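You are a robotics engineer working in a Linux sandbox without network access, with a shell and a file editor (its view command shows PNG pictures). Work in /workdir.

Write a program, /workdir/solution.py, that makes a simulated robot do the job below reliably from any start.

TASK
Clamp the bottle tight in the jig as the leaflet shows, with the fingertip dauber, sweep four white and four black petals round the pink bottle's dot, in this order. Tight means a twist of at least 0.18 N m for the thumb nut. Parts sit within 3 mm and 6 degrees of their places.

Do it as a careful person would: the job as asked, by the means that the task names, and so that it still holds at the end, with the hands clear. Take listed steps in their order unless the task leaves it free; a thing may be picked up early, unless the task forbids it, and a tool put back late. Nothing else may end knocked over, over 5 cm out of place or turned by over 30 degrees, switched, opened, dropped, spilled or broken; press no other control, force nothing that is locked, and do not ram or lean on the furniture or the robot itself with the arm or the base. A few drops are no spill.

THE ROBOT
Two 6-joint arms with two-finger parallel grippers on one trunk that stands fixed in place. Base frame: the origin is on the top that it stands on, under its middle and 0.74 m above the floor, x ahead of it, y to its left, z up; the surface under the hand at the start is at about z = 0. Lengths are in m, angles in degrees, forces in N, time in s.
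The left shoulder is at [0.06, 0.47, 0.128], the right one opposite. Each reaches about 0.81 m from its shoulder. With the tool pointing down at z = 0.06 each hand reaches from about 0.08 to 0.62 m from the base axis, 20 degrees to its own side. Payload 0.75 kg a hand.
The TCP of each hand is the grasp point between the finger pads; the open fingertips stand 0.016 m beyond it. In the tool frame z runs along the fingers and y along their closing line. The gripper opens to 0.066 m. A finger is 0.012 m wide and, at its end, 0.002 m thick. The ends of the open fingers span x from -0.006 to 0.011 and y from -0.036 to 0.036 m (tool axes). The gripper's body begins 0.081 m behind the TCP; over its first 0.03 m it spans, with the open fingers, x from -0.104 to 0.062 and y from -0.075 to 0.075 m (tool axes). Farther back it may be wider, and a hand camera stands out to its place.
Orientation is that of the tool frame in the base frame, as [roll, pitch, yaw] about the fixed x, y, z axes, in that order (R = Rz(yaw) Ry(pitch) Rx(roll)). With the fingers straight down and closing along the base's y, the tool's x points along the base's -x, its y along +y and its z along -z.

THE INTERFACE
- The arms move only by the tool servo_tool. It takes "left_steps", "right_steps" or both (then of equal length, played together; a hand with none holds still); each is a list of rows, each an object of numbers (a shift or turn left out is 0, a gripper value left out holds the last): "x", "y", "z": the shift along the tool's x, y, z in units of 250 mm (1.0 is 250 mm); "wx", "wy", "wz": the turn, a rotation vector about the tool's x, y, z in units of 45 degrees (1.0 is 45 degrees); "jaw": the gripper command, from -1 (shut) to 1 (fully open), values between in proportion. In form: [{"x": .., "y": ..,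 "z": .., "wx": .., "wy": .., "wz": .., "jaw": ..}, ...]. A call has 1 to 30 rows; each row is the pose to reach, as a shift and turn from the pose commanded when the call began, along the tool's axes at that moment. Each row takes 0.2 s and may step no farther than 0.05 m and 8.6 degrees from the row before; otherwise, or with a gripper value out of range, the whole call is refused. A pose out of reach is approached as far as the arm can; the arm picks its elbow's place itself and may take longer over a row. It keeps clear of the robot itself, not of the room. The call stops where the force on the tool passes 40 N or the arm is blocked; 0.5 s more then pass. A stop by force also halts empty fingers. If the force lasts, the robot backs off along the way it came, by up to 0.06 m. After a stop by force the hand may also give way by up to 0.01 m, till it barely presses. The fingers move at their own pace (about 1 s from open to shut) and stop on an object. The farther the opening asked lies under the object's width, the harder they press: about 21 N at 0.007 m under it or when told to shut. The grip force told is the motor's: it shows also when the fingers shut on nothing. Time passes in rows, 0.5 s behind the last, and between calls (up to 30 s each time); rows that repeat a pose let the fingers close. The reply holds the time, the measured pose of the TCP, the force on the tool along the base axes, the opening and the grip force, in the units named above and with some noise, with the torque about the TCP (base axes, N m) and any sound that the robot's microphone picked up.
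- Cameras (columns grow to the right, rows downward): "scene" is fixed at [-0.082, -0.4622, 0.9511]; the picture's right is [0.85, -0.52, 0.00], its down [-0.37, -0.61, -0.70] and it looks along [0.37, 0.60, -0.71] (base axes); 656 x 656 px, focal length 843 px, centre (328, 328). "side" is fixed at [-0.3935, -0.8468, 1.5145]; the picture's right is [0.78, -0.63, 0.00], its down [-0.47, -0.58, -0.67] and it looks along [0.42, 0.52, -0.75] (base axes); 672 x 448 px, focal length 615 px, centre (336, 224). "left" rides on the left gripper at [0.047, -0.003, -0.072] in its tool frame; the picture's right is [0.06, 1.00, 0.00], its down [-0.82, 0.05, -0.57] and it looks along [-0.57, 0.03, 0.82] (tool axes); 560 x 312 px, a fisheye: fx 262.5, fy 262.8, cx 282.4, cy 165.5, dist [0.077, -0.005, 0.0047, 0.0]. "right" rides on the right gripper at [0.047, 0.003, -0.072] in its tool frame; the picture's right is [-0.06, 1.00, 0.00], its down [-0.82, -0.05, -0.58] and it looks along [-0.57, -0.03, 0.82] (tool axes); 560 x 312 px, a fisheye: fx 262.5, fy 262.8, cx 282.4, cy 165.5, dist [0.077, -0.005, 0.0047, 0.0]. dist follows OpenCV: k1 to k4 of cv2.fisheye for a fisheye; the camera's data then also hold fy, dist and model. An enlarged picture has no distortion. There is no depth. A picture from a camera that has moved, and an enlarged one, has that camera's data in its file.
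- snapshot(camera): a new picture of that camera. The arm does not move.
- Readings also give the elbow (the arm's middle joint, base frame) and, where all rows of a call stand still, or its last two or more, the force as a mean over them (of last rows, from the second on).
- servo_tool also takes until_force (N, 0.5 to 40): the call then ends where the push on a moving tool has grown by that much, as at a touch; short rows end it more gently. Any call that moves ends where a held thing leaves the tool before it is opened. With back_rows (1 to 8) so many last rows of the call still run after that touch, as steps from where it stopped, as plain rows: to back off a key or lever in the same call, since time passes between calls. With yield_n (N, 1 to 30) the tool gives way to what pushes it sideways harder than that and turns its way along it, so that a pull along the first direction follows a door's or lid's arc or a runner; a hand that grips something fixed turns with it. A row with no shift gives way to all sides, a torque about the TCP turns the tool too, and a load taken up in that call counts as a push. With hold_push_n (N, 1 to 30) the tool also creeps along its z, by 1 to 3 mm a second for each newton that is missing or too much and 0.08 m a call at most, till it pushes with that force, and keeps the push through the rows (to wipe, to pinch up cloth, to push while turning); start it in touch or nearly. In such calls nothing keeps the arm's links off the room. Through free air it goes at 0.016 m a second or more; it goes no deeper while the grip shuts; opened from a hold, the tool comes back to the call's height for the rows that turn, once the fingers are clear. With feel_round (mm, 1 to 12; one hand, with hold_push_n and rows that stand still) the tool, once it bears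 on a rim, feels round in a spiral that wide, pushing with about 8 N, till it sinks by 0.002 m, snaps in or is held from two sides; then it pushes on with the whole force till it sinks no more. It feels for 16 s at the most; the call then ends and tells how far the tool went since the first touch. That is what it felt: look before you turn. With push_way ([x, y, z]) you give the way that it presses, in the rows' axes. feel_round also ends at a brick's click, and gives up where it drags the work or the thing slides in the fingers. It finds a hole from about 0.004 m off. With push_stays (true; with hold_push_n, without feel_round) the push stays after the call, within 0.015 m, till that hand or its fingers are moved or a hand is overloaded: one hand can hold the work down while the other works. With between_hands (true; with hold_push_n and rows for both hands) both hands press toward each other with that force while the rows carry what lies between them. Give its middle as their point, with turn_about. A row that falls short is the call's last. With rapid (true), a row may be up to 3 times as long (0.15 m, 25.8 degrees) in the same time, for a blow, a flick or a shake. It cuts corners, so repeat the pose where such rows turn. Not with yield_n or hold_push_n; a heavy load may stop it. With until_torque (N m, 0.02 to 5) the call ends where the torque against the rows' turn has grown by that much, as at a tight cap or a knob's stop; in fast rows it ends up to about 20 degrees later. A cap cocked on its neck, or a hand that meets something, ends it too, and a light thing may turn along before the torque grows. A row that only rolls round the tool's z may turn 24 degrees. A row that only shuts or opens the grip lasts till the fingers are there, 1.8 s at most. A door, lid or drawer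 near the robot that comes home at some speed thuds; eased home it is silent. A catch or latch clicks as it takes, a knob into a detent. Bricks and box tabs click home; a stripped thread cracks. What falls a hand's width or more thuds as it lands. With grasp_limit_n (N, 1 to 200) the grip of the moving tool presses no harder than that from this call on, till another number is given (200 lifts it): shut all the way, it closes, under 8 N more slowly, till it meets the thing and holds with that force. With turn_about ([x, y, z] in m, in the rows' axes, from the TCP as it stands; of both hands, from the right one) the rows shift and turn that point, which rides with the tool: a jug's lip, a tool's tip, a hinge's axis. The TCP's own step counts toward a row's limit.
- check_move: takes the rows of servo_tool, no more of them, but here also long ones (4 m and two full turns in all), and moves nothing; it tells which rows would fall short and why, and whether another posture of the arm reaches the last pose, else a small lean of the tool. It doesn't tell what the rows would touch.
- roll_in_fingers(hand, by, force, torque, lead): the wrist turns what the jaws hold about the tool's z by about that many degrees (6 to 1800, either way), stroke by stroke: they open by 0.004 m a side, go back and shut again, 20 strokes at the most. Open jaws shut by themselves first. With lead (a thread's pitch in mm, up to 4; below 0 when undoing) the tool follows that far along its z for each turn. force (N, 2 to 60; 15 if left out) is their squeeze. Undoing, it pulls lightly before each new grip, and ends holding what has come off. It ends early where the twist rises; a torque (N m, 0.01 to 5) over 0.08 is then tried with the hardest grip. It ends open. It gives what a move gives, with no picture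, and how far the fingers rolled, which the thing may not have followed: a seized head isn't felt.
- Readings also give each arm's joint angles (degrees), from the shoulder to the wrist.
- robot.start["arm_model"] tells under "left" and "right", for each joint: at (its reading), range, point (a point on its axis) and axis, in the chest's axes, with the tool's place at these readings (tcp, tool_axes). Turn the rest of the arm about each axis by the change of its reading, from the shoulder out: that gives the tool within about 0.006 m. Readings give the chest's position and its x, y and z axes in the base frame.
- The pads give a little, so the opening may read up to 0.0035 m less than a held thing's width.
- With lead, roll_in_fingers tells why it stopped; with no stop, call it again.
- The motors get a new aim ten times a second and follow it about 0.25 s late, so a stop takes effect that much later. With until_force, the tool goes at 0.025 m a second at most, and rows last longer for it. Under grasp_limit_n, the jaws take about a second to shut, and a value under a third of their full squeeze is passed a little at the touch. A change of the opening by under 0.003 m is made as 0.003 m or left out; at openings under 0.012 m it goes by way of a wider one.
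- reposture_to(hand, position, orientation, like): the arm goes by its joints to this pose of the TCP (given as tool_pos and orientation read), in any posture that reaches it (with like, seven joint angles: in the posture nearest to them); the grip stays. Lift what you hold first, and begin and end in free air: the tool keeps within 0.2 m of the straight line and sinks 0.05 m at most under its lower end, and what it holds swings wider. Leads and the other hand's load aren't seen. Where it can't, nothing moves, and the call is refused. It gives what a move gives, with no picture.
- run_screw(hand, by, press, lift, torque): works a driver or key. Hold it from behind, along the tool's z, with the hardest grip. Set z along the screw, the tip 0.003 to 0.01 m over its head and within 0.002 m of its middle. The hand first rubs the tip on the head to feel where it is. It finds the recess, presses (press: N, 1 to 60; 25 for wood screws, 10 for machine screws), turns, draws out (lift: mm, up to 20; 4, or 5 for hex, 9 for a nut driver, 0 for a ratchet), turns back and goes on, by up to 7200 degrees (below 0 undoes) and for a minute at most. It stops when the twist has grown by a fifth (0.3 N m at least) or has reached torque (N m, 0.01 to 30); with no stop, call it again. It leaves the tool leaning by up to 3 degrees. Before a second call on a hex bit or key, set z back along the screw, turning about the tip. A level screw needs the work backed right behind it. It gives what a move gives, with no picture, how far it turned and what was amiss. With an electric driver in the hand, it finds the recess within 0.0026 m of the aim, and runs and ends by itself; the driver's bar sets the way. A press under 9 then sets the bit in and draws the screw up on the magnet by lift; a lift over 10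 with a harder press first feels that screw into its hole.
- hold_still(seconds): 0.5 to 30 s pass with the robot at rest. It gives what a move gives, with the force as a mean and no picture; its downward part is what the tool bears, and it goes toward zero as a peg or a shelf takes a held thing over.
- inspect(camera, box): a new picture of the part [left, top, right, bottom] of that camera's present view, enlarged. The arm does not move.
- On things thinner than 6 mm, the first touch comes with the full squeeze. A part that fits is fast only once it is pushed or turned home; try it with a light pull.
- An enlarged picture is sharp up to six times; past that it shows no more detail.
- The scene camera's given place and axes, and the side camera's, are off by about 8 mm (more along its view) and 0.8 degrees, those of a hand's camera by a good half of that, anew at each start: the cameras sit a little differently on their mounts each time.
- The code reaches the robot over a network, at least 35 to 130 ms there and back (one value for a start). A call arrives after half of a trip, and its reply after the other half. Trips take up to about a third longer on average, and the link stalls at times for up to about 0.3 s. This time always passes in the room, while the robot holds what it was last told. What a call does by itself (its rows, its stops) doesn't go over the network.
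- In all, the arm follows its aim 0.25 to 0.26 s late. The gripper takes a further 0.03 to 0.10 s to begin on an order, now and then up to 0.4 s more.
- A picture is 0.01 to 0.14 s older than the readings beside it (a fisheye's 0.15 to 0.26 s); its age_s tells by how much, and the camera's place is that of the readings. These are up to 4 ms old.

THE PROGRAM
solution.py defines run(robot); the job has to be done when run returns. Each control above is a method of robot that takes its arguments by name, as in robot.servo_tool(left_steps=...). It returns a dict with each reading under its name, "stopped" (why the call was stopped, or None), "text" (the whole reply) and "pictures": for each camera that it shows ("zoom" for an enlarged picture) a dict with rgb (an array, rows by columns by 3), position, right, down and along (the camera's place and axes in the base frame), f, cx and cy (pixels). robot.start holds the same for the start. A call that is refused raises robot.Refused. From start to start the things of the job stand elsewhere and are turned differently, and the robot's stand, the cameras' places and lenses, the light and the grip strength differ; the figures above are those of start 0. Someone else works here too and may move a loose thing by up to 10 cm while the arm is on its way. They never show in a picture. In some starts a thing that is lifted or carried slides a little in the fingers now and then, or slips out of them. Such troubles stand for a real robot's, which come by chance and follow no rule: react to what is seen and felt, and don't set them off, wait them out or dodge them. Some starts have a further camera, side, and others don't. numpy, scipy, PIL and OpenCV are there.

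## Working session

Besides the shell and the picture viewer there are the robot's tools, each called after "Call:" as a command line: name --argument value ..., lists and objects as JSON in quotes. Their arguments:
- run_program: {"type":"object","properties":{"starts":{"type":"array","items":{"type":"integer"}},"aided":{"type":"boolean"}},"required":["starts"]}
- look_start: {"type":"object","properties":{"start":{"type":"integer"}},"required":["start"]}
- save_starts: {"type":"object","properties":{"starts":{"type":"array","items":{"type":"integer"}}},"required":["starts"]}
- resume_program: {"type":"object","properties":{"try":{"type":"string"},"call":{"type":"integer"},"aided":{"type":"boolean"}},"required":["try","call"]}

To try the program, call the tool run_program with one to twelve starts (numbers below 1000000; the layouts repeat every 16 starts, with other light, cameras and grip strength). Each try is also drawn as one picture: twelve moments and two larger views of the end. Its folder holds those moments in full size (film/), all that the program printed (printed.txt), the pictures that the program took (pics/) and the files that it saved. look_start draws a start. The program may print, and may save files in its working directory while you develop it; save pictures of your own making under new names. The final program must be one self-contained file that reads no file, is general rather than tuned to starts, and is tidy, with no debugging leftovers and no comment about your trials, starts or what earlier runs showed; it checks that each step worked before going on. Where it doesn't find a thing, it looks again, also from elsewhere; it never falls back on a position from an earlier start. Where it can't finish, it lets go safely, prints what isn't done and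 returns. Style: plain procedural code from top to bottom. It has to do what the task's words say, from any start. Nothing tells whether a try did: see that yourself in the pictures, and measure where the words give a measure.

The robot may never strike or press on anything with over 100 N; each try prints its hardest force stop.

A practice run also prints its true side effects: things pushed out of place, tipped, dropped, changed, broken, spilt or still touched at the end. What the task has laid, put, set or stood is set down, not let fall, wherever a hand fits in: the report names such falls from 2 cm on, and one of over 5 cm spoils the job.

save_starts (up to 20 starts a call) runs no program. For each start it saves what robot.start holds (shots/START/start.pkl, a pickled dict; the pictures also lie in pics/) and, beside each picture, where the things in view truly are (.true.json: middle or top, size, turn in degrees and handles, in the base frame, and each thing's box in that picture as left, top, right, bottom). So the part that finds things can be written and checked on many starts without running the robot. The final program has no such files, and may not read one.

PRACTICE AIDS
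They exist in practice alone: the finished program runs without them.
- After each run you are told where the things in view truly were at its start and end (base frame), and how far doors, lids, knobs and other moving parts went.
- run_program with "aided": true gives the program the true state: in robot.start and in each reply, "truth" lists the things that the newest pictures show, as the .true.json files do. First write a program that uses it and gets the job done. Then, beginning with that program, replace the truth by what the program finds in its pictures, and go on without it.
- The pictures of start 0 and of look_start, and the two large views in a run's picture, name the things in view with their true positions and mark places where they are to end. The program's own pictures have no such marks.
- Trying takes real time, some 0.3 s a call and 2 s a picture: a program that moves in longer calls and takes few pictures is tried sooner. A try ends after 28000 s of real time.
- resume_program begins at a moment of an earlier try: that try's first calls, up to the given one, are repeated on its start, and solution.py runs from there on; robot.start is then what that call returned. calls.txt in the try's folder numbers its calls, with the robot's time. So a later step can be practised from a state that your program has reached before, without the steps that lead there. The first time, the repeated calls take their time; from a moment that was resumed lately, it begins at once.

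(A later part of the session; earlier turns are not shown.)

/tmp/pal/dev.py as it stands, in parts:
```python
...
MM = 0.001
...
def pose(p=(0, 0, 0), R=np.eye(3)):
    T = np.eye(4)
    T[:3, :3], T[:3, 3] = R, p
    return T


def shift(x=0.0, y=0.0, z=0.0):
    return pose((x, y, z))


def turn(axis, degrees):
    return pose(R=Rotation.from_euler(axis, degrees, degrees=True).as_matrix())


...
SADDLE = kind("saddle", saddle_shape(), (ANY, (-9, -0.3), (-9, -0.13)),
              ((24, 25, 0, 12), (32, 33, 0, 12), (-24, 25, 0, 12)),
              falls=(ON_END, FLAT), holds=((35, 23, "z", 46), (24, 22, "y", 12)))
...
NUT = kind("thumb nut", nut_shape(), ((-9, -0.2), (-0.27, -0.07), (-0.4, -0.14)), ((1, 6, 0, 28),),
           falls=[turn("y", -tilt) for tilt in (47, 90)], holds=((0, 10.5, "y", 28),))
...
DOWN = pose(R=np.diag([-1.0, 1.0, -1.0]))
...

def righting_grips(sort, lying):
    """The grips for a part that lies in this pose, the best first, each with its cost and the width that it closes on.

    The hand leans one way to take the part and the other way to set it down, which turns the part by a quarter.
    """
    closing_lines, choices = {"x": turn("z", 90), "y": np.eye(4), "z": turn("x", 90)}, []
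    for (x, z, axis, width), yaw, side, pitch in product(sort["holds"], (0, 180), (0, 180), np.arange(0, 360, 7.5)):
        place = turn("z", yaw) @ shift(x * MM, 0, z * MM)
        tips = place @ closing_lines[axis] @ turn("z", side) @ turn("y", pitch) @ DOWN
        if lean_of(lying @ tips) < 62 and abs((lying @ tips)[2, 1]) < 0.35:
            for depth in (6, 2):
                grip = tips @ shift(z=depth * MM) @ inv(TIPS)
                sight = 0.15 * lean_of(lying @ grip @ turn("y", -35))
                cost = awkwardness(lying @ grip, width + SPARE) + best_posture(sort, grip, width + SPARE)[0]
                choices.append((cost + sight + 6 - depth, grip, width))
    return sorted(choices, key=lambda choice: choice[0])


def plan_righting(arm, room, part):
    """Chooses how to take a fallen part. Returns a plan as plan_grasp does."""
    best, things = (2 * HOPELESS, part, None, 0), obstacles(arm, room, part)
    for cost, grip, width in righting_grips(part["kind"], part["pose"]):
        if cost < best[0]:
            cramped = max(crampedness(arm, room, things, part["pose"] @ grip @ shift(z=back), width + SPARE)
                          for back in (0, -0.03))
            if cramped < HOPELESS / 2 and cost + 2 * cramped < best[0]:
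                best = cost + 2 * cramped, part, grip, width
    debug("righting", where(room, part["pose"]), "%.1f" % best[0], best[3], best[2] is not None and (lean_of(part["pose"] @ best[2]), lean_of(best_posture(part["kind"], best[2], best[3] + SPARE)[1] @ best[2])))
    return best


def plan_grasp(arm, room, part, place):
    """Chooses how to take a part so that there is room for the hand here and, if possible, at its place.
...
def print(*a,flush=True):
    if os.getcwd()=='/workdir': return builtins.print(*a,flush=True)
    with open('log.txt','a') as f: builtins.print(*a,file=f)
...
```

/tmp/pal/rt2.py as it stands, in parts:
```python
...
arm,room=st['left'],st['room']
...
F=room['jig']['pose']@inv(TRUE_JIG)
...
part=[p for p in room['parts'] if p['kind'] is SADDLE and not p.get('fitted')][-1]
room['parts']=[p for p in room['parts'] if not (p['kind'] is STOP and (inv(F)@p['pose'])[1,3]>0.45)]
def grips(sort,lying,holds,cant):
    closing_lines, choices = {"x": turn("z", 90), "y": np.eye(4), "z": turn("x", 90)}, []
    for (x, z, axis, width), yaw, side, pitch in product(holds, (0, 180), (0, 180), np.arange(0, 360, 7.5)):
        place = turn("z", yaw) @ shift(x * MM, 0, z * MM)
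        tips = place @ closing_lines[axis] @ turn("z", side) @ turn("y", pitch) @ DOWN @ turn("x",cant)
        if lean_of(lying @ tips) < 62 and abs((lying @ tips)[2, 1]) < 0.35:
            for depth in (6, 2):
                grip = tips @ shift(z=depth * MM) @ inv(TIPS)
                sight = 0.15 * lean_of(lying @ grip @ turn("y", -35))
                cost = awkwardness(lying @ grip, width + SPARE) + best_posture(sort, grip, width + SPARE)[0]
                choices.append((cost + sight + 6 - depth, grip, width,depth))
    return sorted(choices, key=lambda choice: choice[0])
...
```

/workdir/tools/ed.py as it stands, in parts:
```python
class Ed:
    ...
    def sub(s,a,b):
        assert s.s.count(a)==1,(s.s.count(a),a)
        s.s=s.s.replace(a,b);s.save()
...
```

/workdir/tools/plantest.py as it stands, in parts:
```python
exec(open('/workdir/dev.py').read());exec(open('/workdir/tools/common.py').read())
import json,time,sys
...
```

View /tmp/v/n.png

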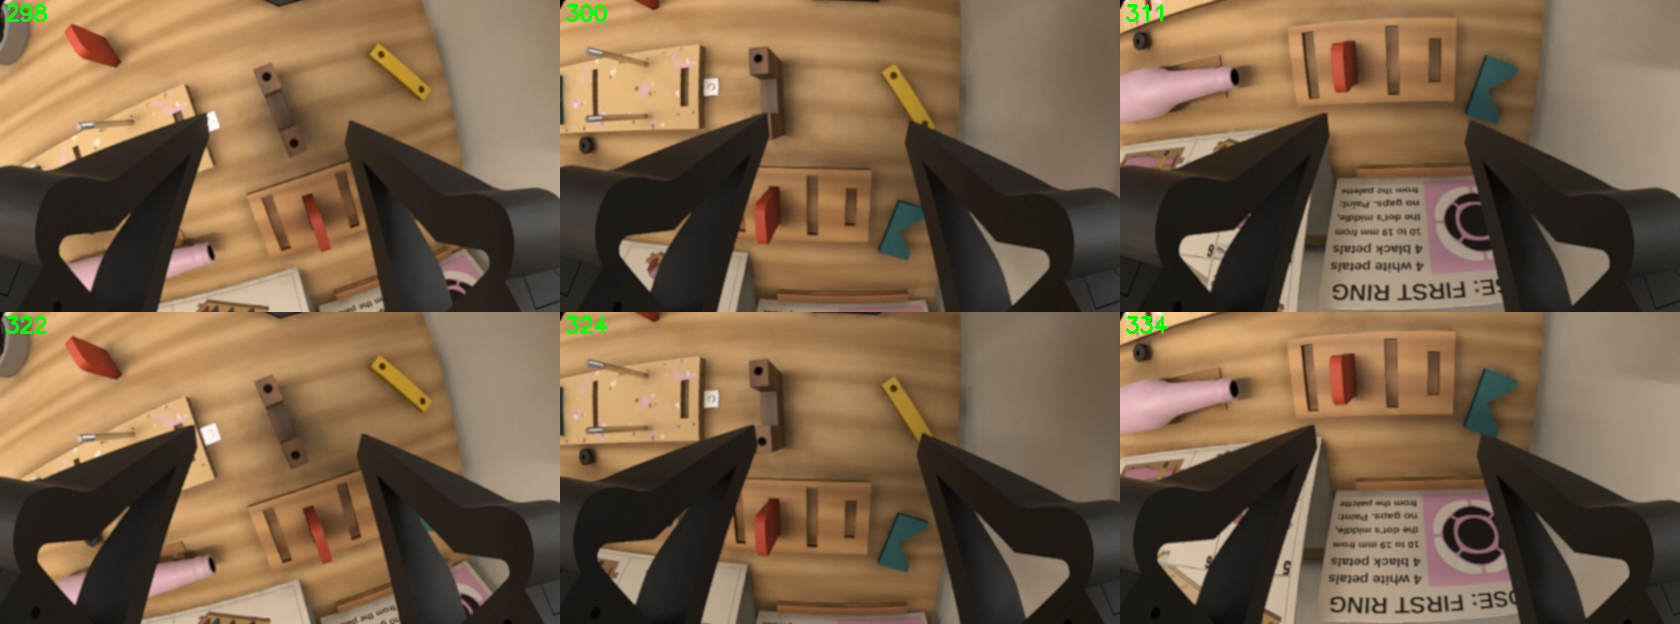

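```bash
cd /workdir; python3 - <<'E'
import sys; sys.path.insert(0,'/workdir/tools')
from ed import Ed
e=Ed('h_handle.py')
e.sub('def righting_grips(sort, lying):','def righting_grips(sort, lying, cant=0):')
e.sub('''turn("z", side) @ turn("y", pitch) @ DOWN
''','''turn("z", side) @ turn("y", pitch) @ DOWN @ turn("x", cant)
''')
e.sub('''choices.append((cost + sight + 6 - depth, grip, width))''','''choices.append((cost + sight + 6 - depth + 2 * abs(cant), grip, width))''')
e.sub('''    """Chooses how to take a fallen part. Returns a plan as plan_grasp does."""''','''    """Chooses how to take a fallen part, with a canted hand where room is short. Returns a plan as plan_grasp does."""''')
e.sub('''    for cost, grip, width in righting_grips(part["kind"], part["pose"]):
        if cost < best[0]:''','''    for cost, grip, width in sum((righting_grips(part["kind"], part["pose"], cant) for cant in (0, 8, -8)), []):
        if cost < best[0]:''')
E
cat src/[a-y]_*.py dev_hooks.py tools/common.py > /tmp/pal/dev.py; python3 - <<'E'
s=open('/tmp/pal/rt2.py').read()
s=s[:s.index('def grips')].replace("print(","(lambda *a:0)(")+'''
arm['balked']=[]; dev.debug=lambda *a:None
full=dev.righting_grips
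for dy in (0,4,8,12,16,20):
    part['pose']=F@shift(0.467,0.56+dy*MM)@turn('z',163)@SADDLE['postures'][2]
    out=[]
    for g in (lambda s,l,c=0: full(s,l,c) if c==0 else [], full):
        dev.righting_grips=g; t=time.time(); p=plan_righting(arm,room,part)
        out.append((round(p[0]),p[2] is not None and round(np.degrees(np.arcsin((part['pose']@p[2])[2,1]))),round(time.time()-t,1)))
    print(dy,out)
# a grip that fell short is passed over
nut=[p for p in room['parts'] if p['kind'] is NUT][0]; nut['pose']=F@shift(0.19,0.555)
place=room['jig']['pose']@pose(np.array([36,90,113])*MM)
for k in range(4):
    c,_,g,w=plan_grasp(arm,room,nut,place); T=nut['pose']@g
    print('nut',round(c,1),np.round(Rotation.from_matrix(T[:3,:3]).as_euler('xyz',degrees=True))); arm['balked'].append(T)
'''
open('/tmp/pal/rt3.py','w').write(s)
E
timeout 400 python3 /tmp/pal/rt3.py
```

```text
0 [(136, 0, 5.7), (136, 0, 11.6)]
4 [(142, 0, 5.6), (142, 0, 11.8)]
8 [(180, False, 5.7), (137, 8, 12.4)]
12 [(180, False, 5.5), (155, 8, 14.0)]
16 [(180, False, 5.5), (167, -8, 15.1)]
20 [(180, False, 5.6), (174, -7, 15.6)]
nut 6.4 [180. -30. 149.]
nut 20.3 [-180.   30.  -31.]
nut 26.4 [180. -30. 149.]
nut 28.6 [172. -20. 179.]
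```

```bash
cd /workdir; python3 tools/strip.py /tmp/final.py | tail -1; diff /tmp/solution_086.py /tmp/final.py; cp /tmp/final.py solution.py; cp /tmp/final.py /tmp/solution_089.py; rm -rf /tmp/src_089; cp -r src /tmp/src_089; python3 -m py_compile solution.py && md5sum solution.py; grep -n "debug\|pickle\|open(\|truth\|record(" solution.py
```

```text
2382 lines; longest 120 over 130: 0
581c581
<            "chest": pose(first["chest position"], np.array(first["chest axes"]).T)}
---
>            "balked": [], "chest": pose(first["chest position"], np.array(first["chest axes"]).T)}
1371c1371,1374
<     """A cost for working at a tool pose: it grows as room runs out there, just above it and on the way in."""
---
>     """A cost for working at a tool pose: it grows as room runs out there, just above it and on the way in.
> 
>     It is higher near the poses that the hand has failed to get to.
>     """
1376c1379,1380
<     return 3 * max(10 - room_left, 0) + 10 * max(3 - room_left, 0) + wrist / 100 + max(wrist - 155, 0) / 2
---
>     misses = sum((np.abs(to_vector(inv(tool) @ balked)) < spread(15, 15)).all() for balked in arm["balked"])
>     return 3 * max(10 - room_left, 0) + 10 * max(3 - room_left, 0) + wrist / 100 + max(wrist - 155, 0) / 2 + 20 * misses
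1403c1407
< def righting_grips(sort, lying):
---
> def righting_grips(sort, lying, cant=0):
1411c1415
<         tips = place @ closing_lines[axis] @ turn("z", side) @ turn("y", pitch) @ DOWN
---
>         tips = place @ closing_lines[axis] @ turn("z", side) @ turn("y", pitch) @ DOWN @ turn("x", cant)
1417c1421
<                 choices.append((cost + sight + 6 - depth, grip, width))
---
>                 choices.append((cost + sight + 6 - depth + 2 * abs(cant), grip, width))
1422c1426
<     """Chooses how to take a fallen part. Returns a plan as plan_grasp does."""
---
>     """Chooses how to take a fallen part, with a canted hand where room is short. Returns a plan as plan_grasp does."""
1424c1428
<     for cost, grip, width in righting_grips(part["kind"], part["pose"]):
---
>     for cost, grip, width in sum((righting_grips(part["kind"], part["pose"], cant) for cant in (0, 8, -8)), []):
1524a1529
>         arm["balked"].append(part["pose"] @ grip)
8adf42455f68928d7849515837617742  solution.py
```

Call:
run_program --starts '[1416,1605,1620,1635,1654,1671,1688,1706,1723,1741,1758,1776]'

```text
start 1416: the program ran to its end; ended at 1754 s after 1408 calls; force stops 0; side effects: none; picture: runs/089_start1416/film.png
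truly, at the start (base frame, m): bottle saddle middle [0.156, 0.187, 0.023], turned -94.0 degrees; end stop middle [0.43, 0.485, 0.043], turned -90.0 degrees; bottle saddle middle [0.477, 0.555, 0.023], turned -106.0 degrees; end stop middle [0.43, 0.385, 0.043], turned -90.0 degrees; neck rest middle [0.292, 0.385, 0.037], turned -86.0 degrees; clamp bar middle [0.29, 0.554, 0.007], turned -53.0 degrees; pink bottle middle [0.43, 0.1, 0.04], turned 0.0 degrees; thumb nut middle [0.078, 0.33, 0.009], turned -169.0 degrees; thumb nut middle [0.351, 0.058, 0.009], turned -117.0 degrees; fingertip dauber middle [0.432, -0.125, 0.05], turned -90.0 degrees; drying rack middle [0.28, -0.285, 0.014], turned -90.0 degrees; resin palette middle [0.429, -0.293, 0.008], turned 75.0 degrees; jig leaflet middle [0.609, 0.132, 0.133], turned -89.0 degrees; drying rack leaflet middle [0.624, -0.335, 0.133], turned -90.0 degrees
truly, at the end (base frame, m): bottle saddle middle [0.275, 0.005, 0.029], turned -90.0 degrees; end stop middle [0.275, -0.044, 0.045], turned -90.0 degrees; bottle saddle middle [0.275, 0.095, 0.029], turned 90.0 degrees; end stop middle [0.275, 0.264, 0.045], turned -90.0 degrees; neck rest middle [0.276, 0.2, 0.055], turned -89.0 degrees; clamp bar middle [0.276, 0.199, 0.099], turned -90.0 degrees; pink bottle middle [0.275, 0.109, 0.073], turned 0.0 degrees; thumb nut middle [0.311, 0.2, 0.115], turned -98.0 degrees; thumb nut middle [0.239, 0.2, 0.115], turned 18.0 degrees; fingertip dauber middle [0.431, -0.124, 0.05], turned -92.0 degrees; drying rack middle [0.28, -0.285, 0.014], turned -90.0 degrees; resin palette middle [0.434, -0.29, 0.008], turned 75.0 degrees; jig leaflet middle [0.609, 0.132, 0.133], turned -89.0 degrees; drying rack leaflet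 middle [0.624, -0.335, 0.133], turned -90.0 degrees
The bottle is clamped and the petals are painted.

start 1605: the program ran to its end; ended at 1927 s after 1501 calls; force stops 0; side effects: none; picture: runs/089_start1605/film.png
truly, at the start (base frame, m): bottle saddle middle [0.105, 0.258, 0.023], turned 15.0 degrees; end stop middle [0.43, 0.485, 0.043], turned -90.0 degrees; bottle saddle middle [0.44, 0.57, 0.023], turned -126.0 degrees; end stop middle [0.43, 0.385, 0.043], turned -90.0 degrees; neck rest middle [0.283, 0.346, 0.037], turned 71.0 degrees; clamp bar middle [0.232, 0.46, 0.007], turned -83.0 degrees; pink bottle middle [0.43, 0.1, 0.04], turned 0.0 degrees; thumb nut middle [0.358, 0.274, 0.009], turned -19.0 degrees; thumb nut middle [0.234, 0.58, 0.009], turned -96.0 degrees; fingertip dauber middle [0.432, -0.125, 0.05], turned -90.0 degrees; drying rack middle [0.28, -0.285, 0.014], turned -90.0 degrees; jig leaflet middle [0.605, 0.114, 0.133], turned -92.0 degrees; drying rack leaflet middle [0.624, -0.335, 0.133], turned -90.0 degrees; resin palette middle [0.442, -0.235, 0.008], turned 77.0 degrees
truly, at the end (base frame, m): bottle saddle middle [0.275, 0.005, 0.029], turned 90.0 degrees; end stop middle [0.275, -0.046, 0.045], turned -90.0 degrees; bottle saddle middle [0.275, 0.095, 0.029], turned -90.0 degrees; end stop middle [0.275, 0.264, 0.045], turned -90.0 degrees; neck rest middle [0.274, 0.2, 0.055], turned 89.0 degrees; clamp bar middle [0.276, 0.199, 0.099], turned 90.0 degrees; pink bottle middle [0.275, 0.109, 0.073], turned 0.0 degrees; thumb nut middle [0.239, 0.2, 0.115], turned -72.0 degrees; thumb nut middle [0.311, 0.2, 0.115], turned -96.0 degrees; fingertip dauber middle [0.432, -0.124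, 0.05], turned -91.0 degrees; drying rack middle [0.28, -0.285, 0.014], turned -90.0 degrees; jig leaflet middle [0.605, 0.114, 0.133], turned -92.0 degrees; drying rack leaflet middle [0.624, -0.335, 0.133], turned -90.0 degrees; resin palette middle [0.447, -0.23, 0.008], turned 77.0 degrees
Trouble: the left arm stopped in row 11 (left hand): the held thing left the tool
The bottle is clamped and the petals are painted.

start 1620: the program ran to its end; ended at 1744 s after 1406 calls; force stops 0; side effects: none; picture: runs/089_start1620/film.png
truly, at the start (base frame, m): bottle saddle middle [0.3, 0.547, 0.023], turned 85.0 degrees; end stop middle [0.43, 0.485, 0.043], turned -90.0 degrees; bottle saddle middle [0.339, 0.398, 0.023], turned -89.0 degrees; end stop middle [0.43, 0.385, 0.043], turned -90.0 degrees; neck rest middle [0.199, 0.275, 0.037], turned -33.0 degrees; clamp bar middle [0.213, 0.516, 0.007], turned 153.0 degrees; pink bottle middle [0.43, 0.1, 0.04], turned 0.0 degrees; thumb nut middle [0.337, 0.442, 0.009], turned -75.0 degrees; thumb nut middle [0.153, 0.356, 0.009], turned -85.0 degrees; fingertip dauber middle [0.432, -0.125, 0.05], turned -90.0 degrees; drying rack middle [0.28, -0.285, 0.014], turned -90.0 degrees; resin palette middle [0.426, -0.295, 0.008], turned 81.0 degrees; drying rack leaflet middle [0.624, -0.335, 0.133], turned -90.0 degrees; jig leaflet middle [0.623, 0.153, 0.133], turned -87.0 degrees
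truly, at the end (base frame, m): bottle saddle middle [0.275, 0.095, 0.029], turned -90.0 degrees; end stop middle [0.275, -0.045, 0.045], turned -90.0 degrees; bottle saddle middle [0.275, 0.005, 0.029], turned -90.0 degrees; end stop middle [0.275, 0.264, 0.045], turned -90.0 degrees; neck rest middle [0.276, 0.2, 0.055], turned 90.0 degrees; clamp bar middle [0.276, 0.2, 0.099], turned -90.0 degrees; pink bottle middle [0.275, 0.111, 0.073], turned 0.0 degrees; thumb nut middle [0.239, 0.2, 0.115], turned -112.0 degrees; thumb nut middle [0.311, 0.2, 0.115], turned -83.0 degrees; fingertip dauber middle [0.428, -0.127, 0.05], turned -91.0 degrees; drying rack middle [0.28, -0.285, 0.014], turned -90.0 degrees; resin palette middle [0.431, -0.29, 0.008], turned 81.0 degrees; drying rack leaflet middle [0.624, -0.335, 0.133], turned -90.0 degrees; jig leaflet middle [0.623, 0.153, 0.133], turned -87.0 degrees
The bottle is clamped and the petals are painted.

start 1635: the program ran to its end; ended at 511 s after 233 calls; force stops 0; side effects: none; picture: runs/089_start1635/film.png
truly, at the start (base frame, m): bottle saddle middle [0.354, 0.31, 0.023], turned -164.0 degrees; end stop middle [0.43, 0.485, 0.043], turned -90.0 degrees; bottle saddle middle [0.395, 0.562, 0.023], turned 116.0 degrees; end stop middle [0.43, 0.385, 0.043], turned -90.0 degrees; neck rest middle [0.314, 0.436, 0.037], turned -29.0 degrees; clamp bar middle [0.291, 0.521, 0.007], turned 86.0 degrees; pink bottle middle [0.43, 0.1, 0.04], turned 0.0 degrees; thumb nut middle [0.157, 0.269, 0.009], turned -81.0 degrees; thumb nut middle [0.168, 0.352, 0.009], turned 146.0 degrees; fingertip dauber middle [0.432, -0.125, 0.05], turned -90.0 degrees; drying rack middle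 [0.28, -0.285, 0.014], turned -90.0 degrees; resin palette middle [0.42, -0.23, 0.008], turned 93.0 degrees; drying rack leaflet middle [0.624, -0.335, 0.133], turned -90.0 degrees
truly, at the end (base frame, m): bottle saddle middle [0.354, 0.31, 0.023], turned -164.0 degrees; end stop middle [0.43, 0.485, 0.043], turned -90.0 degrees; bottle saddle middle [0.395, 0.562, 0.023], turned 116.0 degrees; end stop middle [0.43, 0.385, 0.043], turned -90.0 degrees; neck rest middle [0.314, 0.436, 0.037], turned -29.0 degrees; clamp bar middle [0.291, 0.521, 0.007], turned 86.0 degrees; pink bottle middle [0.43, 0.1, 0.04], turned 0.0 degrees; thumb nut middle [0.157, 0.269, 0.009], turned -81.0 degrees; thumb nut middle [0.168, 0.352, 0.009], turned 146.0 degrees; fingertip dauber middle [0.432, -0.125, 0.05], turned -90.0 degrees; resin palette middle [0.42, -0.23, 0.008], turned 93.0 degrees; drying rack leaflet middle [0.624, -0.335, 0.133], turned -90.0 degrees; drying rack middle [0.28, -0.285, 0.014], turned -90.0 degrees; jig leaflet middle [0.612, 0.115, 0.133], turned -90.0 degrees
Trouble: the right camera does not make out the jig
Trouble: the right camera does not make out the jig
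Trouble: the right camera does not make out the jig
Trouble: the right camera does not make out the jig
Trouble: the right camera does not make out the jig
Trouble: the right camera does not make out the jig
Stopped: the right camera does not make out the jig. Not done: saddles, end stops, neck rest, bottle, clamp bar, thumb nuts, white petals, black petals, dauber back in its block.

start 1654: the program ran to its end; ended at 1857 s after 1431 calls; force stops 0; side effects: none; picture: runs/089_start1654/film.png
truly, at the start (base frame, m): bottle saddle middle [0.435, 0.574, 0.023], turned -80.0 degrees; end stop middle [0.43, 0.485, 0.043], turned -90.0 degrees; bottle saddle middle [0.305, 0.396, 0.023], turned 165.0 degrees; end stop middle [0.43, 0.385, 0.043], turned -90.0 degrees; neck rest middle [0.223, 0.45, 0.037], turned -35.0 degrees; clamp bar middle [0.325, 0.564, 0.007], turned -82.0 degrees; pink bottle middle [0.43, 0.1, 0.04], turned 0.0 degrees; thumb nut middle [0.295, 0.502, 0.009], turned 156.0 degrees; thumb nut middle [0.109, 0.269, 0.009], turned 45.0 degrees; fingertip dauber middle [0.432, -0.125, 0.05], turned -90.0 degrees; drying rack middle [0.28, -0.285, 0.014], turned -90.0 degrees; drying rack leaflet middle [0.624, -0.335, 0.133], turned -90.0 degrees; jig leaflet middle [0.626, 0.13, 0.133], turned -88.0 degrees; resin palette middle [0.456, -0.229, 0.008], turned 98.0 degrees
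truly, at the end (base frame, m): bottle saddle middle [0.275, 0.095, 0.029], turned -90.0 degrees; end stop middle [0.275, -0.045, 0.045], turned -90.0 degrees; bottle saddle middle [0.275, 0.005, 0.029], turned 90.0 degrees; end stop middle [0.275, 0.264, 0.045], turned -90.0 degrees; neck rest middle [0.276, 0.199, 0.055], turned 90.0 degrees; clamp bar middle [0.275, 0.2, 0.099], turned 90.0 degrees; pink bottle middle [0.275, 0.111, 0.073], turned 0.0 degrees; thumb nut middle [0.311, 0.2, 0.115], turned -173.0 degrees; thumb nut middle [0.239, 0.2, 0.115], turned 59.0 degrees; fingertip dauber middle [0.431, -0.123, 0.05], turned -91.0 degrees; drying rack middle [0.28, -0.285, 0.014], turned -90.0 degrees; drying rack leaflet middle [0.624, -0.335, 0.133], turned -90.0 degrees; jig leaflet middle [0.626, 0.13, 0.133], turned -88.0 degrees; resin palette middle [0.461, -0.226, 0.008], turned 98.0 degrees
Trouble: the end stop does not sit right
Trouble: the thumb nut is not where it was
The bottle is clamped and the petals are painted.

start 1671: the program ran to its end; ended at 1675 s after 1352 calls; force stops 0; side effects: none; picture: runs/089_start1671/film.png
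truly, at the start (base frame, m): bottle saddle middle [0.32, 0.441, 0.023], turned 58.0 degrees; end stop middle [0.43, 0.485, 0.043], turned -90.0 degrees; bottle saddle middle [0.219, 0.518, 0.023], turned 6.0 degrees; end stop middle [0.43, 0.385, 0.043], turned -90.0 degrees; neck rest middle [0.122, 0.347, 0.037], turned 133.0 degrees; clamp bar middle [0.502, 0.534, 0.007], turned -178.0 degrees; pink bottle middle [0.43, 0.1, 0.04], turned 0.0 degrees; thumb nut middle [0.22, 0.357, 0.009], turned -105.0 degrees; thumb nut middle [0.167, 0.181, 0.009], turned 65.0 degrees; fingertip dauber middle [0.432, -0.125, 0.05], turned -90.0 degrees; drying rack middle [0.28, -0.285, 0.014], turned -90.0 degrees; drying rack leaflet middle [0.624, -0.335, 0.133], turned -90.0 degrees; resin palette middle [0.462, -0.232, 0.008], turned 90.0 degrees; jig leaflet middle [0.632, 0.143, 0.133], turned -90.0 degrees
truly, at the end (base frame, m): bottle saddle middle [0.275, 0.005, 0.029], turned 90.0 degrees; end stop middle [0.275, -0.044, 0.045], turned -90.0 degrees; bottle saddle middle [0.275, 0.095, 0.029], turned -90.0 degrees; end stop middle [0.275, 0.264, 0.045], turned -90.0 degrees; neck rest middle [0.276, 0.2, 0.055], turned 90.0 degrees; clamp bar middle [0.276, 0.199, 0.099], turned -90.0 degrees; pink bottle middle [0.275, 0.109, 0.073], turned 0.0 degrees; thumb nut middle [0.239, 0.2, 0.115], turned -120.0 degrees; thumb nut middle [0.311, 0.2, 0.115], turned 164.0 degrees; fingertip dauber middle [0.431, -0.124, 0.05], turned -91.0 degrees; drying rack middle [0.28, -0.285, 0.014], turned -90.0 degrees; drying rack leaflet middle [0.624, -0.335, 0.133], turned -90.0 degrees; resin palette middle [0.465, -0.227, 0.008], turned 91.0 degrees
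The bottle is clamped and the petals are painted.

start 1688: the program ran to its end; ended at 1712 s after 1409 calls; force stops 0; side effects: none; picture: runs/089_start1688/film.png
truly, at the start (base frame, m): bottle saddle middle [0.156, 0.187, 0.023], turned -94.0 degrees; end stop middle [0.43, 0.485, 0.043], turned -90.0 degrees; bottle saddle middle [0.477, 0.555, 0.023], turned -106.0 degrees; end stop middle [0.43, 0.385, 0.043], turned -90.0 degrees; neck rest middle [0.292, 0.385, 0.037], turned -86.0 degrees; clamp bar middle [0.29, 0.554, 0.007], turned -53.0 degrees; pink bottle middle [0.43, 0.1, 0.04], turned 0.0 degrees; thumb nut middle [0.078, 0.33, 0.009], turned -169.0 degrees; thumb nut middle [0.351, 0.058, 0.009], turned -117.0 degrees; fingertip dauber middle [0.432, -0.125, 0.05], turned -90.0 degrees; drying rack middle [0.28, -0.285, 0.014], turned -90.0 degrees; resin palette middle [0.429, -0.293, 0.008], turned 75.0 degrees; drying rack leaflet middle [0.624, -0.335, 0.133], turned -90.0 degrees
truly, at the end (base frame, m): bottle saddle middle [0.275, 0.005, 0.029], turned -90.0 degrees; end stop middle [0.275, -0.045, 0.045], turned -90.0 degrees; bottle saddle middle [0.275, 0.095, 0.029], turned 90.0 degrees; end stop middle [0.275, 0.264, 0.045], turned -90.0 degrees; neck rest middle [0.276, 0.2, 0.055], turned -89.0 degrees; clamp bar middle [0.275, 0.199, 0.099], turned -90.0 degrees; pink bottle middle [0.275, 0.111, 0.073], turned 0.0 degrees; thumb nut middle [0.311, 0.2, 0.115], turned -123.0 degrees; thumb nut middle [0.239, 0.2, 0.115], turned 16.0 degrees; fingertip dauber middle [0.43, -0.127, 0.05], turned -91.0 degrees; drying rack middle [0.28, -0.285, 0.014], turned -90.0 degrees; resin palette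 middle [0.434, -0.29, 0.008], turned 75.0 degrees; drying rack leaflet middle [0.624, -0.335, 0.133], turned -90.0 degrees
The bottle is clamped and the petals are painted.

start 1706: the program ran to its end; ended at 1744 s after 1472 calls; force stops 0; side effects: none; picture: runs/089_start1706/film.png
truly, at the start (base frame, m): bottle saddle middle [0.312, 0.414, 0.023], turned 21.0 degrees; end stop middle [0.43, 0.485, 0.043], turned -90.0 degrees; bottle saddle middle [0.146, 0.332, 0.023], turned -2.0 degrees; end stop middle [0.43, 0.385, 0.043], turned -90.0 degrees; neck rest middle [0.37, 0.556, 0.037], turned -18.0 degrees; clamp bar middle [0.455, 0.57, 0.007], turned -131.0 degrees; pink bottle middle [0.43, 0.1, 0.04], turned 0.0 degrees; thumb nut middle [0.243, 0.563, 0.009], turned 66.0 degrees; thumb nut middle [0.3, 0.337, 0.009], turned 48.0 degrees; fingertip dauber middle [0.432, -0.125, 0.05], turned -90.0 degrees; drying rack middle [0.28, -0.285, 0.014], turned -90.0 degrees; resin palette middle [0.433, -0.262, 0.008], turned 104.0 degrees; drying rack leaflet middle [0.624, -0.335, 0.133], turned -90.0 degrees
truly, at the end (base frame, m): bottle saddle middle [0.275, 0.005, 0.029], turned 90.0 degrees; end stop middle [0.275, -0.044, 0.045], turned -90.0 degrees; bottle saddle middle [0.275, 0.095, 0.029], turned 90.0 degrees; end stop middle [0.275, 0.264, 0.045], turned -90.0 degrees; neck rest middle [0.276, 0.2, 0.055], turned -89.0 degrees; clamp bar middle [0.274, 0.199, 0.099], turned -90.0 degrees; pink bottle middle [0.275, 0.11, 0.073], turned 0.0 degrees; thumb nut middle [0.311, 0.2, 0.115], turned 141.0 degrees; thumb nut middle [0.239, 0.2, 0.115], turned 13.0 degrees; fingertip dauber middle [0.431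, -0.124, 0.05], turned -90.0 degrees; drying rack middle [0.28, -0.285, 0.014], turned -90.0 degrees; resin palette middle [0.434, -0.258, 0.008], turned 104.0 degrees; drying rack leaflet middle [0.624, -0.335, 0.133], turned -90.0 degrees
Trouble: the left arm stopped in row 22 (left hand): the held thing left the tool
The bottle is clamped and the petals are painted.

start 1723: the program ran to its end; ended at 1835 s after 1489 calls; force stops 0; side effects: none; picture: runs/089_start1723/film.png
truly, at the start (base frame, m): bottle saddle middle [0.509, 0.554, 0.023], turned -126.0 degrees; end stop middle [0.43, 0.485, 0.043], turned -90.0 degrees; bottle saddle middle [0.276, 0.453, 0.023], turned 148.0 degrees; end stop middle [0.43, 0.385, 0.043], turned -90.0 degrees; neck rest middle [0.33, 0.314, 0.037], turned 25.0 degrees; clamp bar middle [0.08, 0.225, 0.007], turned -15.0 degrees; pink bottle middle [0.43, 0.1, 0.04], turned 0.0 degrees; thumb nut middle [0.418, 0.275, 0.009], turned 76.0 degrees; thumb nut middle [0.212, 0.525, 0.009], turned 169.0 degrees; fingertip dauber middle [0.432, -0.125, 0.05], turned -90.0 degrees; drying rack middle [0.28, -0.285, 0.014], turned -90.0 degrees; resin palette middle [0.447, -0.266, 0.008], turned 112.0 degrees; drying rack leaflet middle [0.624, -0.335, 0.133], turned -90.0 degrees
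truly, at the end (base frame, m): bottle saddle middle [0.275, 0.095, 0.029], turned 90.0 degrees; end stop middle [0.275, -0.046, 0.045], turned -90.0 degrees; bottle saddle middle [0.275, 0.005, 0.029], turned 90.0 degrees; end stop middle [0.275, 0.264, 0.045], turned -90.0 degrees; neck rest middle [0.275, 0.199, 0.055], turned 90.0 degrees; clamp bar middle [0.275, 0.2, 0.099], turned 90.0 degrees; pink bottle middle [0.275, 0.111, 0.073], turned 0.0 degrees; thumb nut middle [0.239, 0.2, 0.115], turned 80.0 degrees; thumb nut middle [0.311, 0.2, 0.115], turned 145.0 degrees; fingertip dauber middle [0.429, -0.124, 0.05], turned -92.0 degrees; drying rack middle [0.28, -0.285, 0.014], turned -90.0 degrees; resin palette middle [0.451, -0.263, 0.008], turned 112.0 degrees; drying rack leaflet middle [0.624, -0.335, 0.133], turned -90.0 degrees
Trouble: there is no room to take the thumb nut
Trouble: the dauber does not get along its petal
The bottle is clamped and the petals are painted.

start 1741: the program ran to its end; ended at 1998 s after 1456 calls; force stops 0; side effects: none; picture: runs/089_start1741/film.png
truly, at the start (base frame, m): bottle saddle middle [0.11, 0.187, 0.023], turned 165.0 degrees; end stop middle [0.43, 0.485, 0.043], turned -90.0 degrees; bottle saddle middle [0.357, 0.26, 0.023], turned -4.0 degrees; end stop middle [0.43, 0.385, 0.043], turned -90.0 degrees; neck rest middle [0.228, 0.434, 0.037], turned -103.0 degrees; clamp bar middle [0.27, 0.537, 0.007], turned 31.0 degrees; pink bottle middle [0.43, 0.1, 0.04], turned 0.0 degrees; thumb nut middle [0.494, 0.538, 0.009], turned -174.0 degrees; thumb nut middle [0.453, 0.289, 0.009], turned 67.0 degrees; fingertip dauber middle [0.432, -0.125, 0.05], turned -90.0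 degrees; drying rack middle [0.28, -0.285, 0.014], turned -90.0 degrees; resin palette middle [0.417, -0.27, 0.008], turned 94.0 degrees; drying rack leaflet middle [0.624, -0.335, 0.133], turned -90.0 degrees
truly, at the end (base frame, m): bottle saddle middle [0.275, 0.005, 0.029], turned -90.0 degrees; end stop middle [0.275, -0.045, 0.045], turned -90.0 degrees; bottle saddle middle [0.275, 0.095, 0.029], turned 90.0 degrees; end stop middle [0.275, 0.264, 0.045], turned -90.0 degrees; neck rest middle [0.274, 0.201, 0.055], turned -90.0 degrees; clamp bar middle [0.275, 0.199, 0.099], turned -90.0 degrees; pink bottle middle [0.275, 0.111, 0.073], turned 0.0 degrees; thumb nut middle [0.311, 0.2, 0.115], turned -145.0 degrees; thumb nut middle [0.239, 0.2, 0.115], turned 87.0 degrees; fingertip dauber middle [0.431, -0.124, 0.05], turned -92.0 degrees; drying rack middle [0.28, -0.285, 0.014], turned -90.0 degrees; resin palette middle [0.421, -0.268, 0.008], turned 94.0 degrees; drying rack leaflet middle [0.624, -0.335, 0.133], turned -90.0 degrees
Trouble: the left arm stopped in row 5 (left hand): the held thing left the tool
Trouble: there is no room to take the thumb nut
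The bottle is clamped and the petals are painted.

start 1758: the program ran to its end; ended at 2026 s after 1537 calls; force stops 0; side effects: none; picture: runs/089_start1758/film.png
truly, at the start (base frame, m): bottle saddle middle [0.374, 0.563, 0.023], turned 175.0 degrees; end stop middle [0.43, 0.485, 0.043], turned -90.0 degrees; bottle saddle middle [0.321, 0.336, 0.023], turned -122.0 degrees; end stop middle [0.43, 0.385, 0.043], turned -90.0 degrees; neck rest middle [0.329, 0.439, 0.037], turned -63.0 degrees; clamp bar middle [0.147, 0.301, 0.007], turned -86.0 degrees; pink bottle middle [0.43, 0.1, 0.04], turned 0.0 degrees; thumb nut middle [0.235, 0.531, 0.009], turned -94.0 degrees; thumb nut middle [0.426, 0.565, 0.009], turned -12.0 degrees; fingertip dauber middle [0.432, -0.125, 0.05], turned -90.0 degrees; drying rack middle [0.28, -0.285, 0.014], turned -90.0 degrees; resin palette middle [0.425, -0.259, 0.008], turned 97.0 degrees; drying rack leaflet middle [0.624, -0.335, 0.133], turned -90.0 degrees
truly, at the end (base frame, m): bottle saddle middle [0.275, 0.095, 0.029], turned -90.0 degrees; end stop middle [0.275, -0.045, 0.045], turned 89.0 degrees; bottle saddle middle [0.275, 0.005, 0.029], turned -90.0 degrees; end stop middle [0.275, 0.264, 0.045], turned -90.0 degrees; neck rest middle [0.275, 0.199, 0.055], turned -90.0 degrees; clamp bar middle [0.275, 0.199, 0.099], turned 90.0 degrees; pink bottle middle [0.275, 0.11, 0.073], turned 0.0 degrees; thumb nut middle [0.239, 0.2, 0.115], turned 166.0 degrees; thumb nut middle [0.311, 0.2, 0.115], turned 23.0 degrees; fingertip dauber middle [0.429, -0.127, 0.05], turned -91.0 degrees; drying rack middle [0.28, -0.285, 0.014], turned -90.0 degrees; resin palette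 middle [0.427, -0.256, 0.008], turned 96.0 degrees; drying rack leaflet middle [0.624, -0.335, 0.133], turned -90.0 degrees
Trouble: the end stop has turned in the fingers
Trouble: the thumb nut is not where it was
The bottle is clamped and the petals are painted.

start 1776: the program ran to its end; ended at 1780 s after 1381 calls; force stops 0; side effects: none; picture: runs/089_start1776/film.png
truly, at the start (base frame, m): bottle saddle middle [0.499, 0.213, 0.023], turned 6.0 degrees; end stop middle [0.43, 0.485, 0.043], turned -90.0 degrees; bottle saddle middle [0.304, 0.399, 0.023], turned 152.0 degrees; end stop middle [0.43, 0.385, 0.043], turned -90.0 degrees; neck rest middle [0.177, 0.31, 0.037], turned -140.0 degrees; clamp bar middle [0.203, 0.471, 0.007], turned 158.0 degrees; pink bottle middle [0.43, 0.1, 0.04], turned 0.0 degrees; thumb nut middle [0.361, 0.246, 0.009], turned -58.0 degrees; thumb nut middle [0.463, 0.581, 0.009], turned -14.0 degrees; fingertip dauber middle [0.432, -0.125, 0.05], turned -90.0 degrees; drying rack middle [0.28, -0.285, 0.014], turned -90.0 degrees; resin palette middle [0.445, -0.273, 0.008], turned 82.0 degrees; drying rack leaflet middle [0.624, -0.335, 0.133], turned -90.0 degrees
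truly, at the end (base frame, m): bottle saddle middle [0.275, 0.095, 0.029], turned -90.0 degrees; end stop middle [0.275, -0.044, 0.045], turned -90.0 degrees; bottle saddle middle [0.275, 0.005, 0.029], turned 90.0 degrees; end stop middle [0.275, 0.264, 0.045], turned -90.0 degrees; neck rest middle [0.275, 0.2, 0.055], turned -91.0 degrees; clamp bar middle [0.275, 0.2, 0.099], turned 90.0 degrees; pink bottle middle [0.275, 0.111, 0.073], turned 0.0 degrees; thumb nut middle [0.239, 0.2, 0.115], turned -117.0 degrees; thumb nut middle [0.311, 0.2, 0.115], turned -11.0 degrees; fingertip dauber middle [0.431, -0.127, 0.05], turned -90.0 degrees; drying rack middle [0.28, -0.285, 0.014], turned -90.0 degrees; resin palette middle [0.45, -0.271, 0.008], turned 82.0 degrees; drying rack leaflet middle [0.624, -0.335, 0.133], turned -90.0 degrees
The bottle is clamped and the petals are painted.
```

```bash
cd /workdir; python3 tools/petal_end.py /tmp/v/ends.png $(ls -d runs/089_start* | grep -v 1635); R=runs/089_start1635; ls $R/pics | grep png | head -40 | tr '\n' ' '; grep -n "def calibrate_on_jig" -B2 -A60 src/f_look.py | cut -d- -f2-; grep -n "def find_jig" -A50 src/*.py | cut -d- -f3-; python3 - <<'E'
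import cv2,numpy as np,glob,os
R='/workdir/runs/089_start1635/pics/'
F=sorted(glob.glob(R+'*_right.png'))[:15]
ims=[]
for f in F:
    im=cv2.imread(f); cv2.putText(im,os.path.basename(f)[:3],(5,20),0,0.7,(0,255,0),2); ims.append(im)
cv2.imwrite('/tmp/v/n.png',np.vstack([np.hstack(ims[i:i+3]) for i in range(0,15,3)]))
E
```

```text
000_left.png 000_right.png 000_scene.png 000_side.png 001_scene.png 005_right.png 006_zoom.png 008_right.png 009_zoom.png 012_right.png 013_zoom.png 014_right.png 016_right.png 019_right.png 022_right.png 025_right.png 027_right.png 030_right.png 033_right.png 036_right.png 038_right.png 041_right.png 043_right.png 046_right.png 048_right.png 055_right.png 056_zoom.png 058_right.png 059_zoom.png 062_right.png 063_zoom.png 064_right.png 066_right.png 069_right.png 071_right.png 074_right.png 076_right.png 079_right.png 081_right.png 084_right.png src/g_find.py:47:def find_jig(robot):
    """The jig as one of the fixed cameras shows it."""
    for camera in [name for name in ("scene", "side") if name in robot.start["pictures"]] * 2:
        view = prepare(robot.snapshot(camera=camera)["pictures"][camera])
        jig = placed(jig_shape(), find_flat([view], jig_shape()), (30, 30, 0), (0, 0, 3))
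        fit([view], view["told"], [jig], doubt=np.diag(spread(8, 0.8) ** 2))
        debug("jig by", camera, jig["match"], jig["pose"][:3, 3] / MM, heading(jig["pose"]))
        if jig["match"] > 0.55:
            return placed(jig["shape"], jig["pose"])
    raise Failed("the jig was not found")


def jig_views(arm, room):
    """Joint angles at which the hand is above the jig and sees many of its edges, each with their number."""
    jig, lens = room["jig"], prepare(arm["robot"].start["pictures"][arm["side"]])
    rng, views = np.random.default_rng(0), []
    for _ in range(250):
        point = carry(jig["pose"], [0, rng.uniform(-0.15, 0.15), 0.018])
        bearing = np.arctan2(*(point - arm["foot"])[1::-1]) / DEG
        tool = aimed(arm, point, rng.uniform(0.24, 0.36), bearing + rng.uniform(-120, 120), rng.uniform(-25, 25))
        lean = turn("z", bearing) @ turn("y", rng.uniform(-15, 10)) @ turn("z", -bearing)
        tool = pose(tool[:3, 3], (lean @ tool)[:3, :3])
        above = carry(inv(jig["pose"]), tool[:3, 3])
        angles = angles_for(arm, tool) if abs(above[0]) < 0.11 and above[2] > 0.18 else None
        if angles is not None and angles[1] > -12:
            count = len(visible_edges(lens, tool @ arm["mount"], jig, own_blockers(arm, tool)))
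            if count > 330:
                views.append((angles, count))
    return views


def calibrate_on_jig(arm, room):
    """Looks at the jig from many postures, each as unlike the earlier ones as can be."""
    views, visited = jig_views(arm, room), []
    debug(len(views), "jig views")
    while views and len(visited) < 14 and len(arm["sightings"]) < 7:
        if arm["sightings"]:
            merits = [min(np.linalg.norm((angles - other) * [1, 1, 1, 1, 1, 0.4]) for other in visited)
                      for angles, _ in views]
        else:
            merits = [count for _, count in views]
        angles, _ = views.pop(int(np.argmax(merits)))
        for station in find_way(arm, room, angles):
            swing(arm, station)
        if not visited:
            find_mount(arm)
        visited.append(angles)
        view = snapshot(arm)
        sight_jig(arm, room, view, wide_search=True)
        record("calib", arm, view)
    debug("errors", arm["errors"])
```

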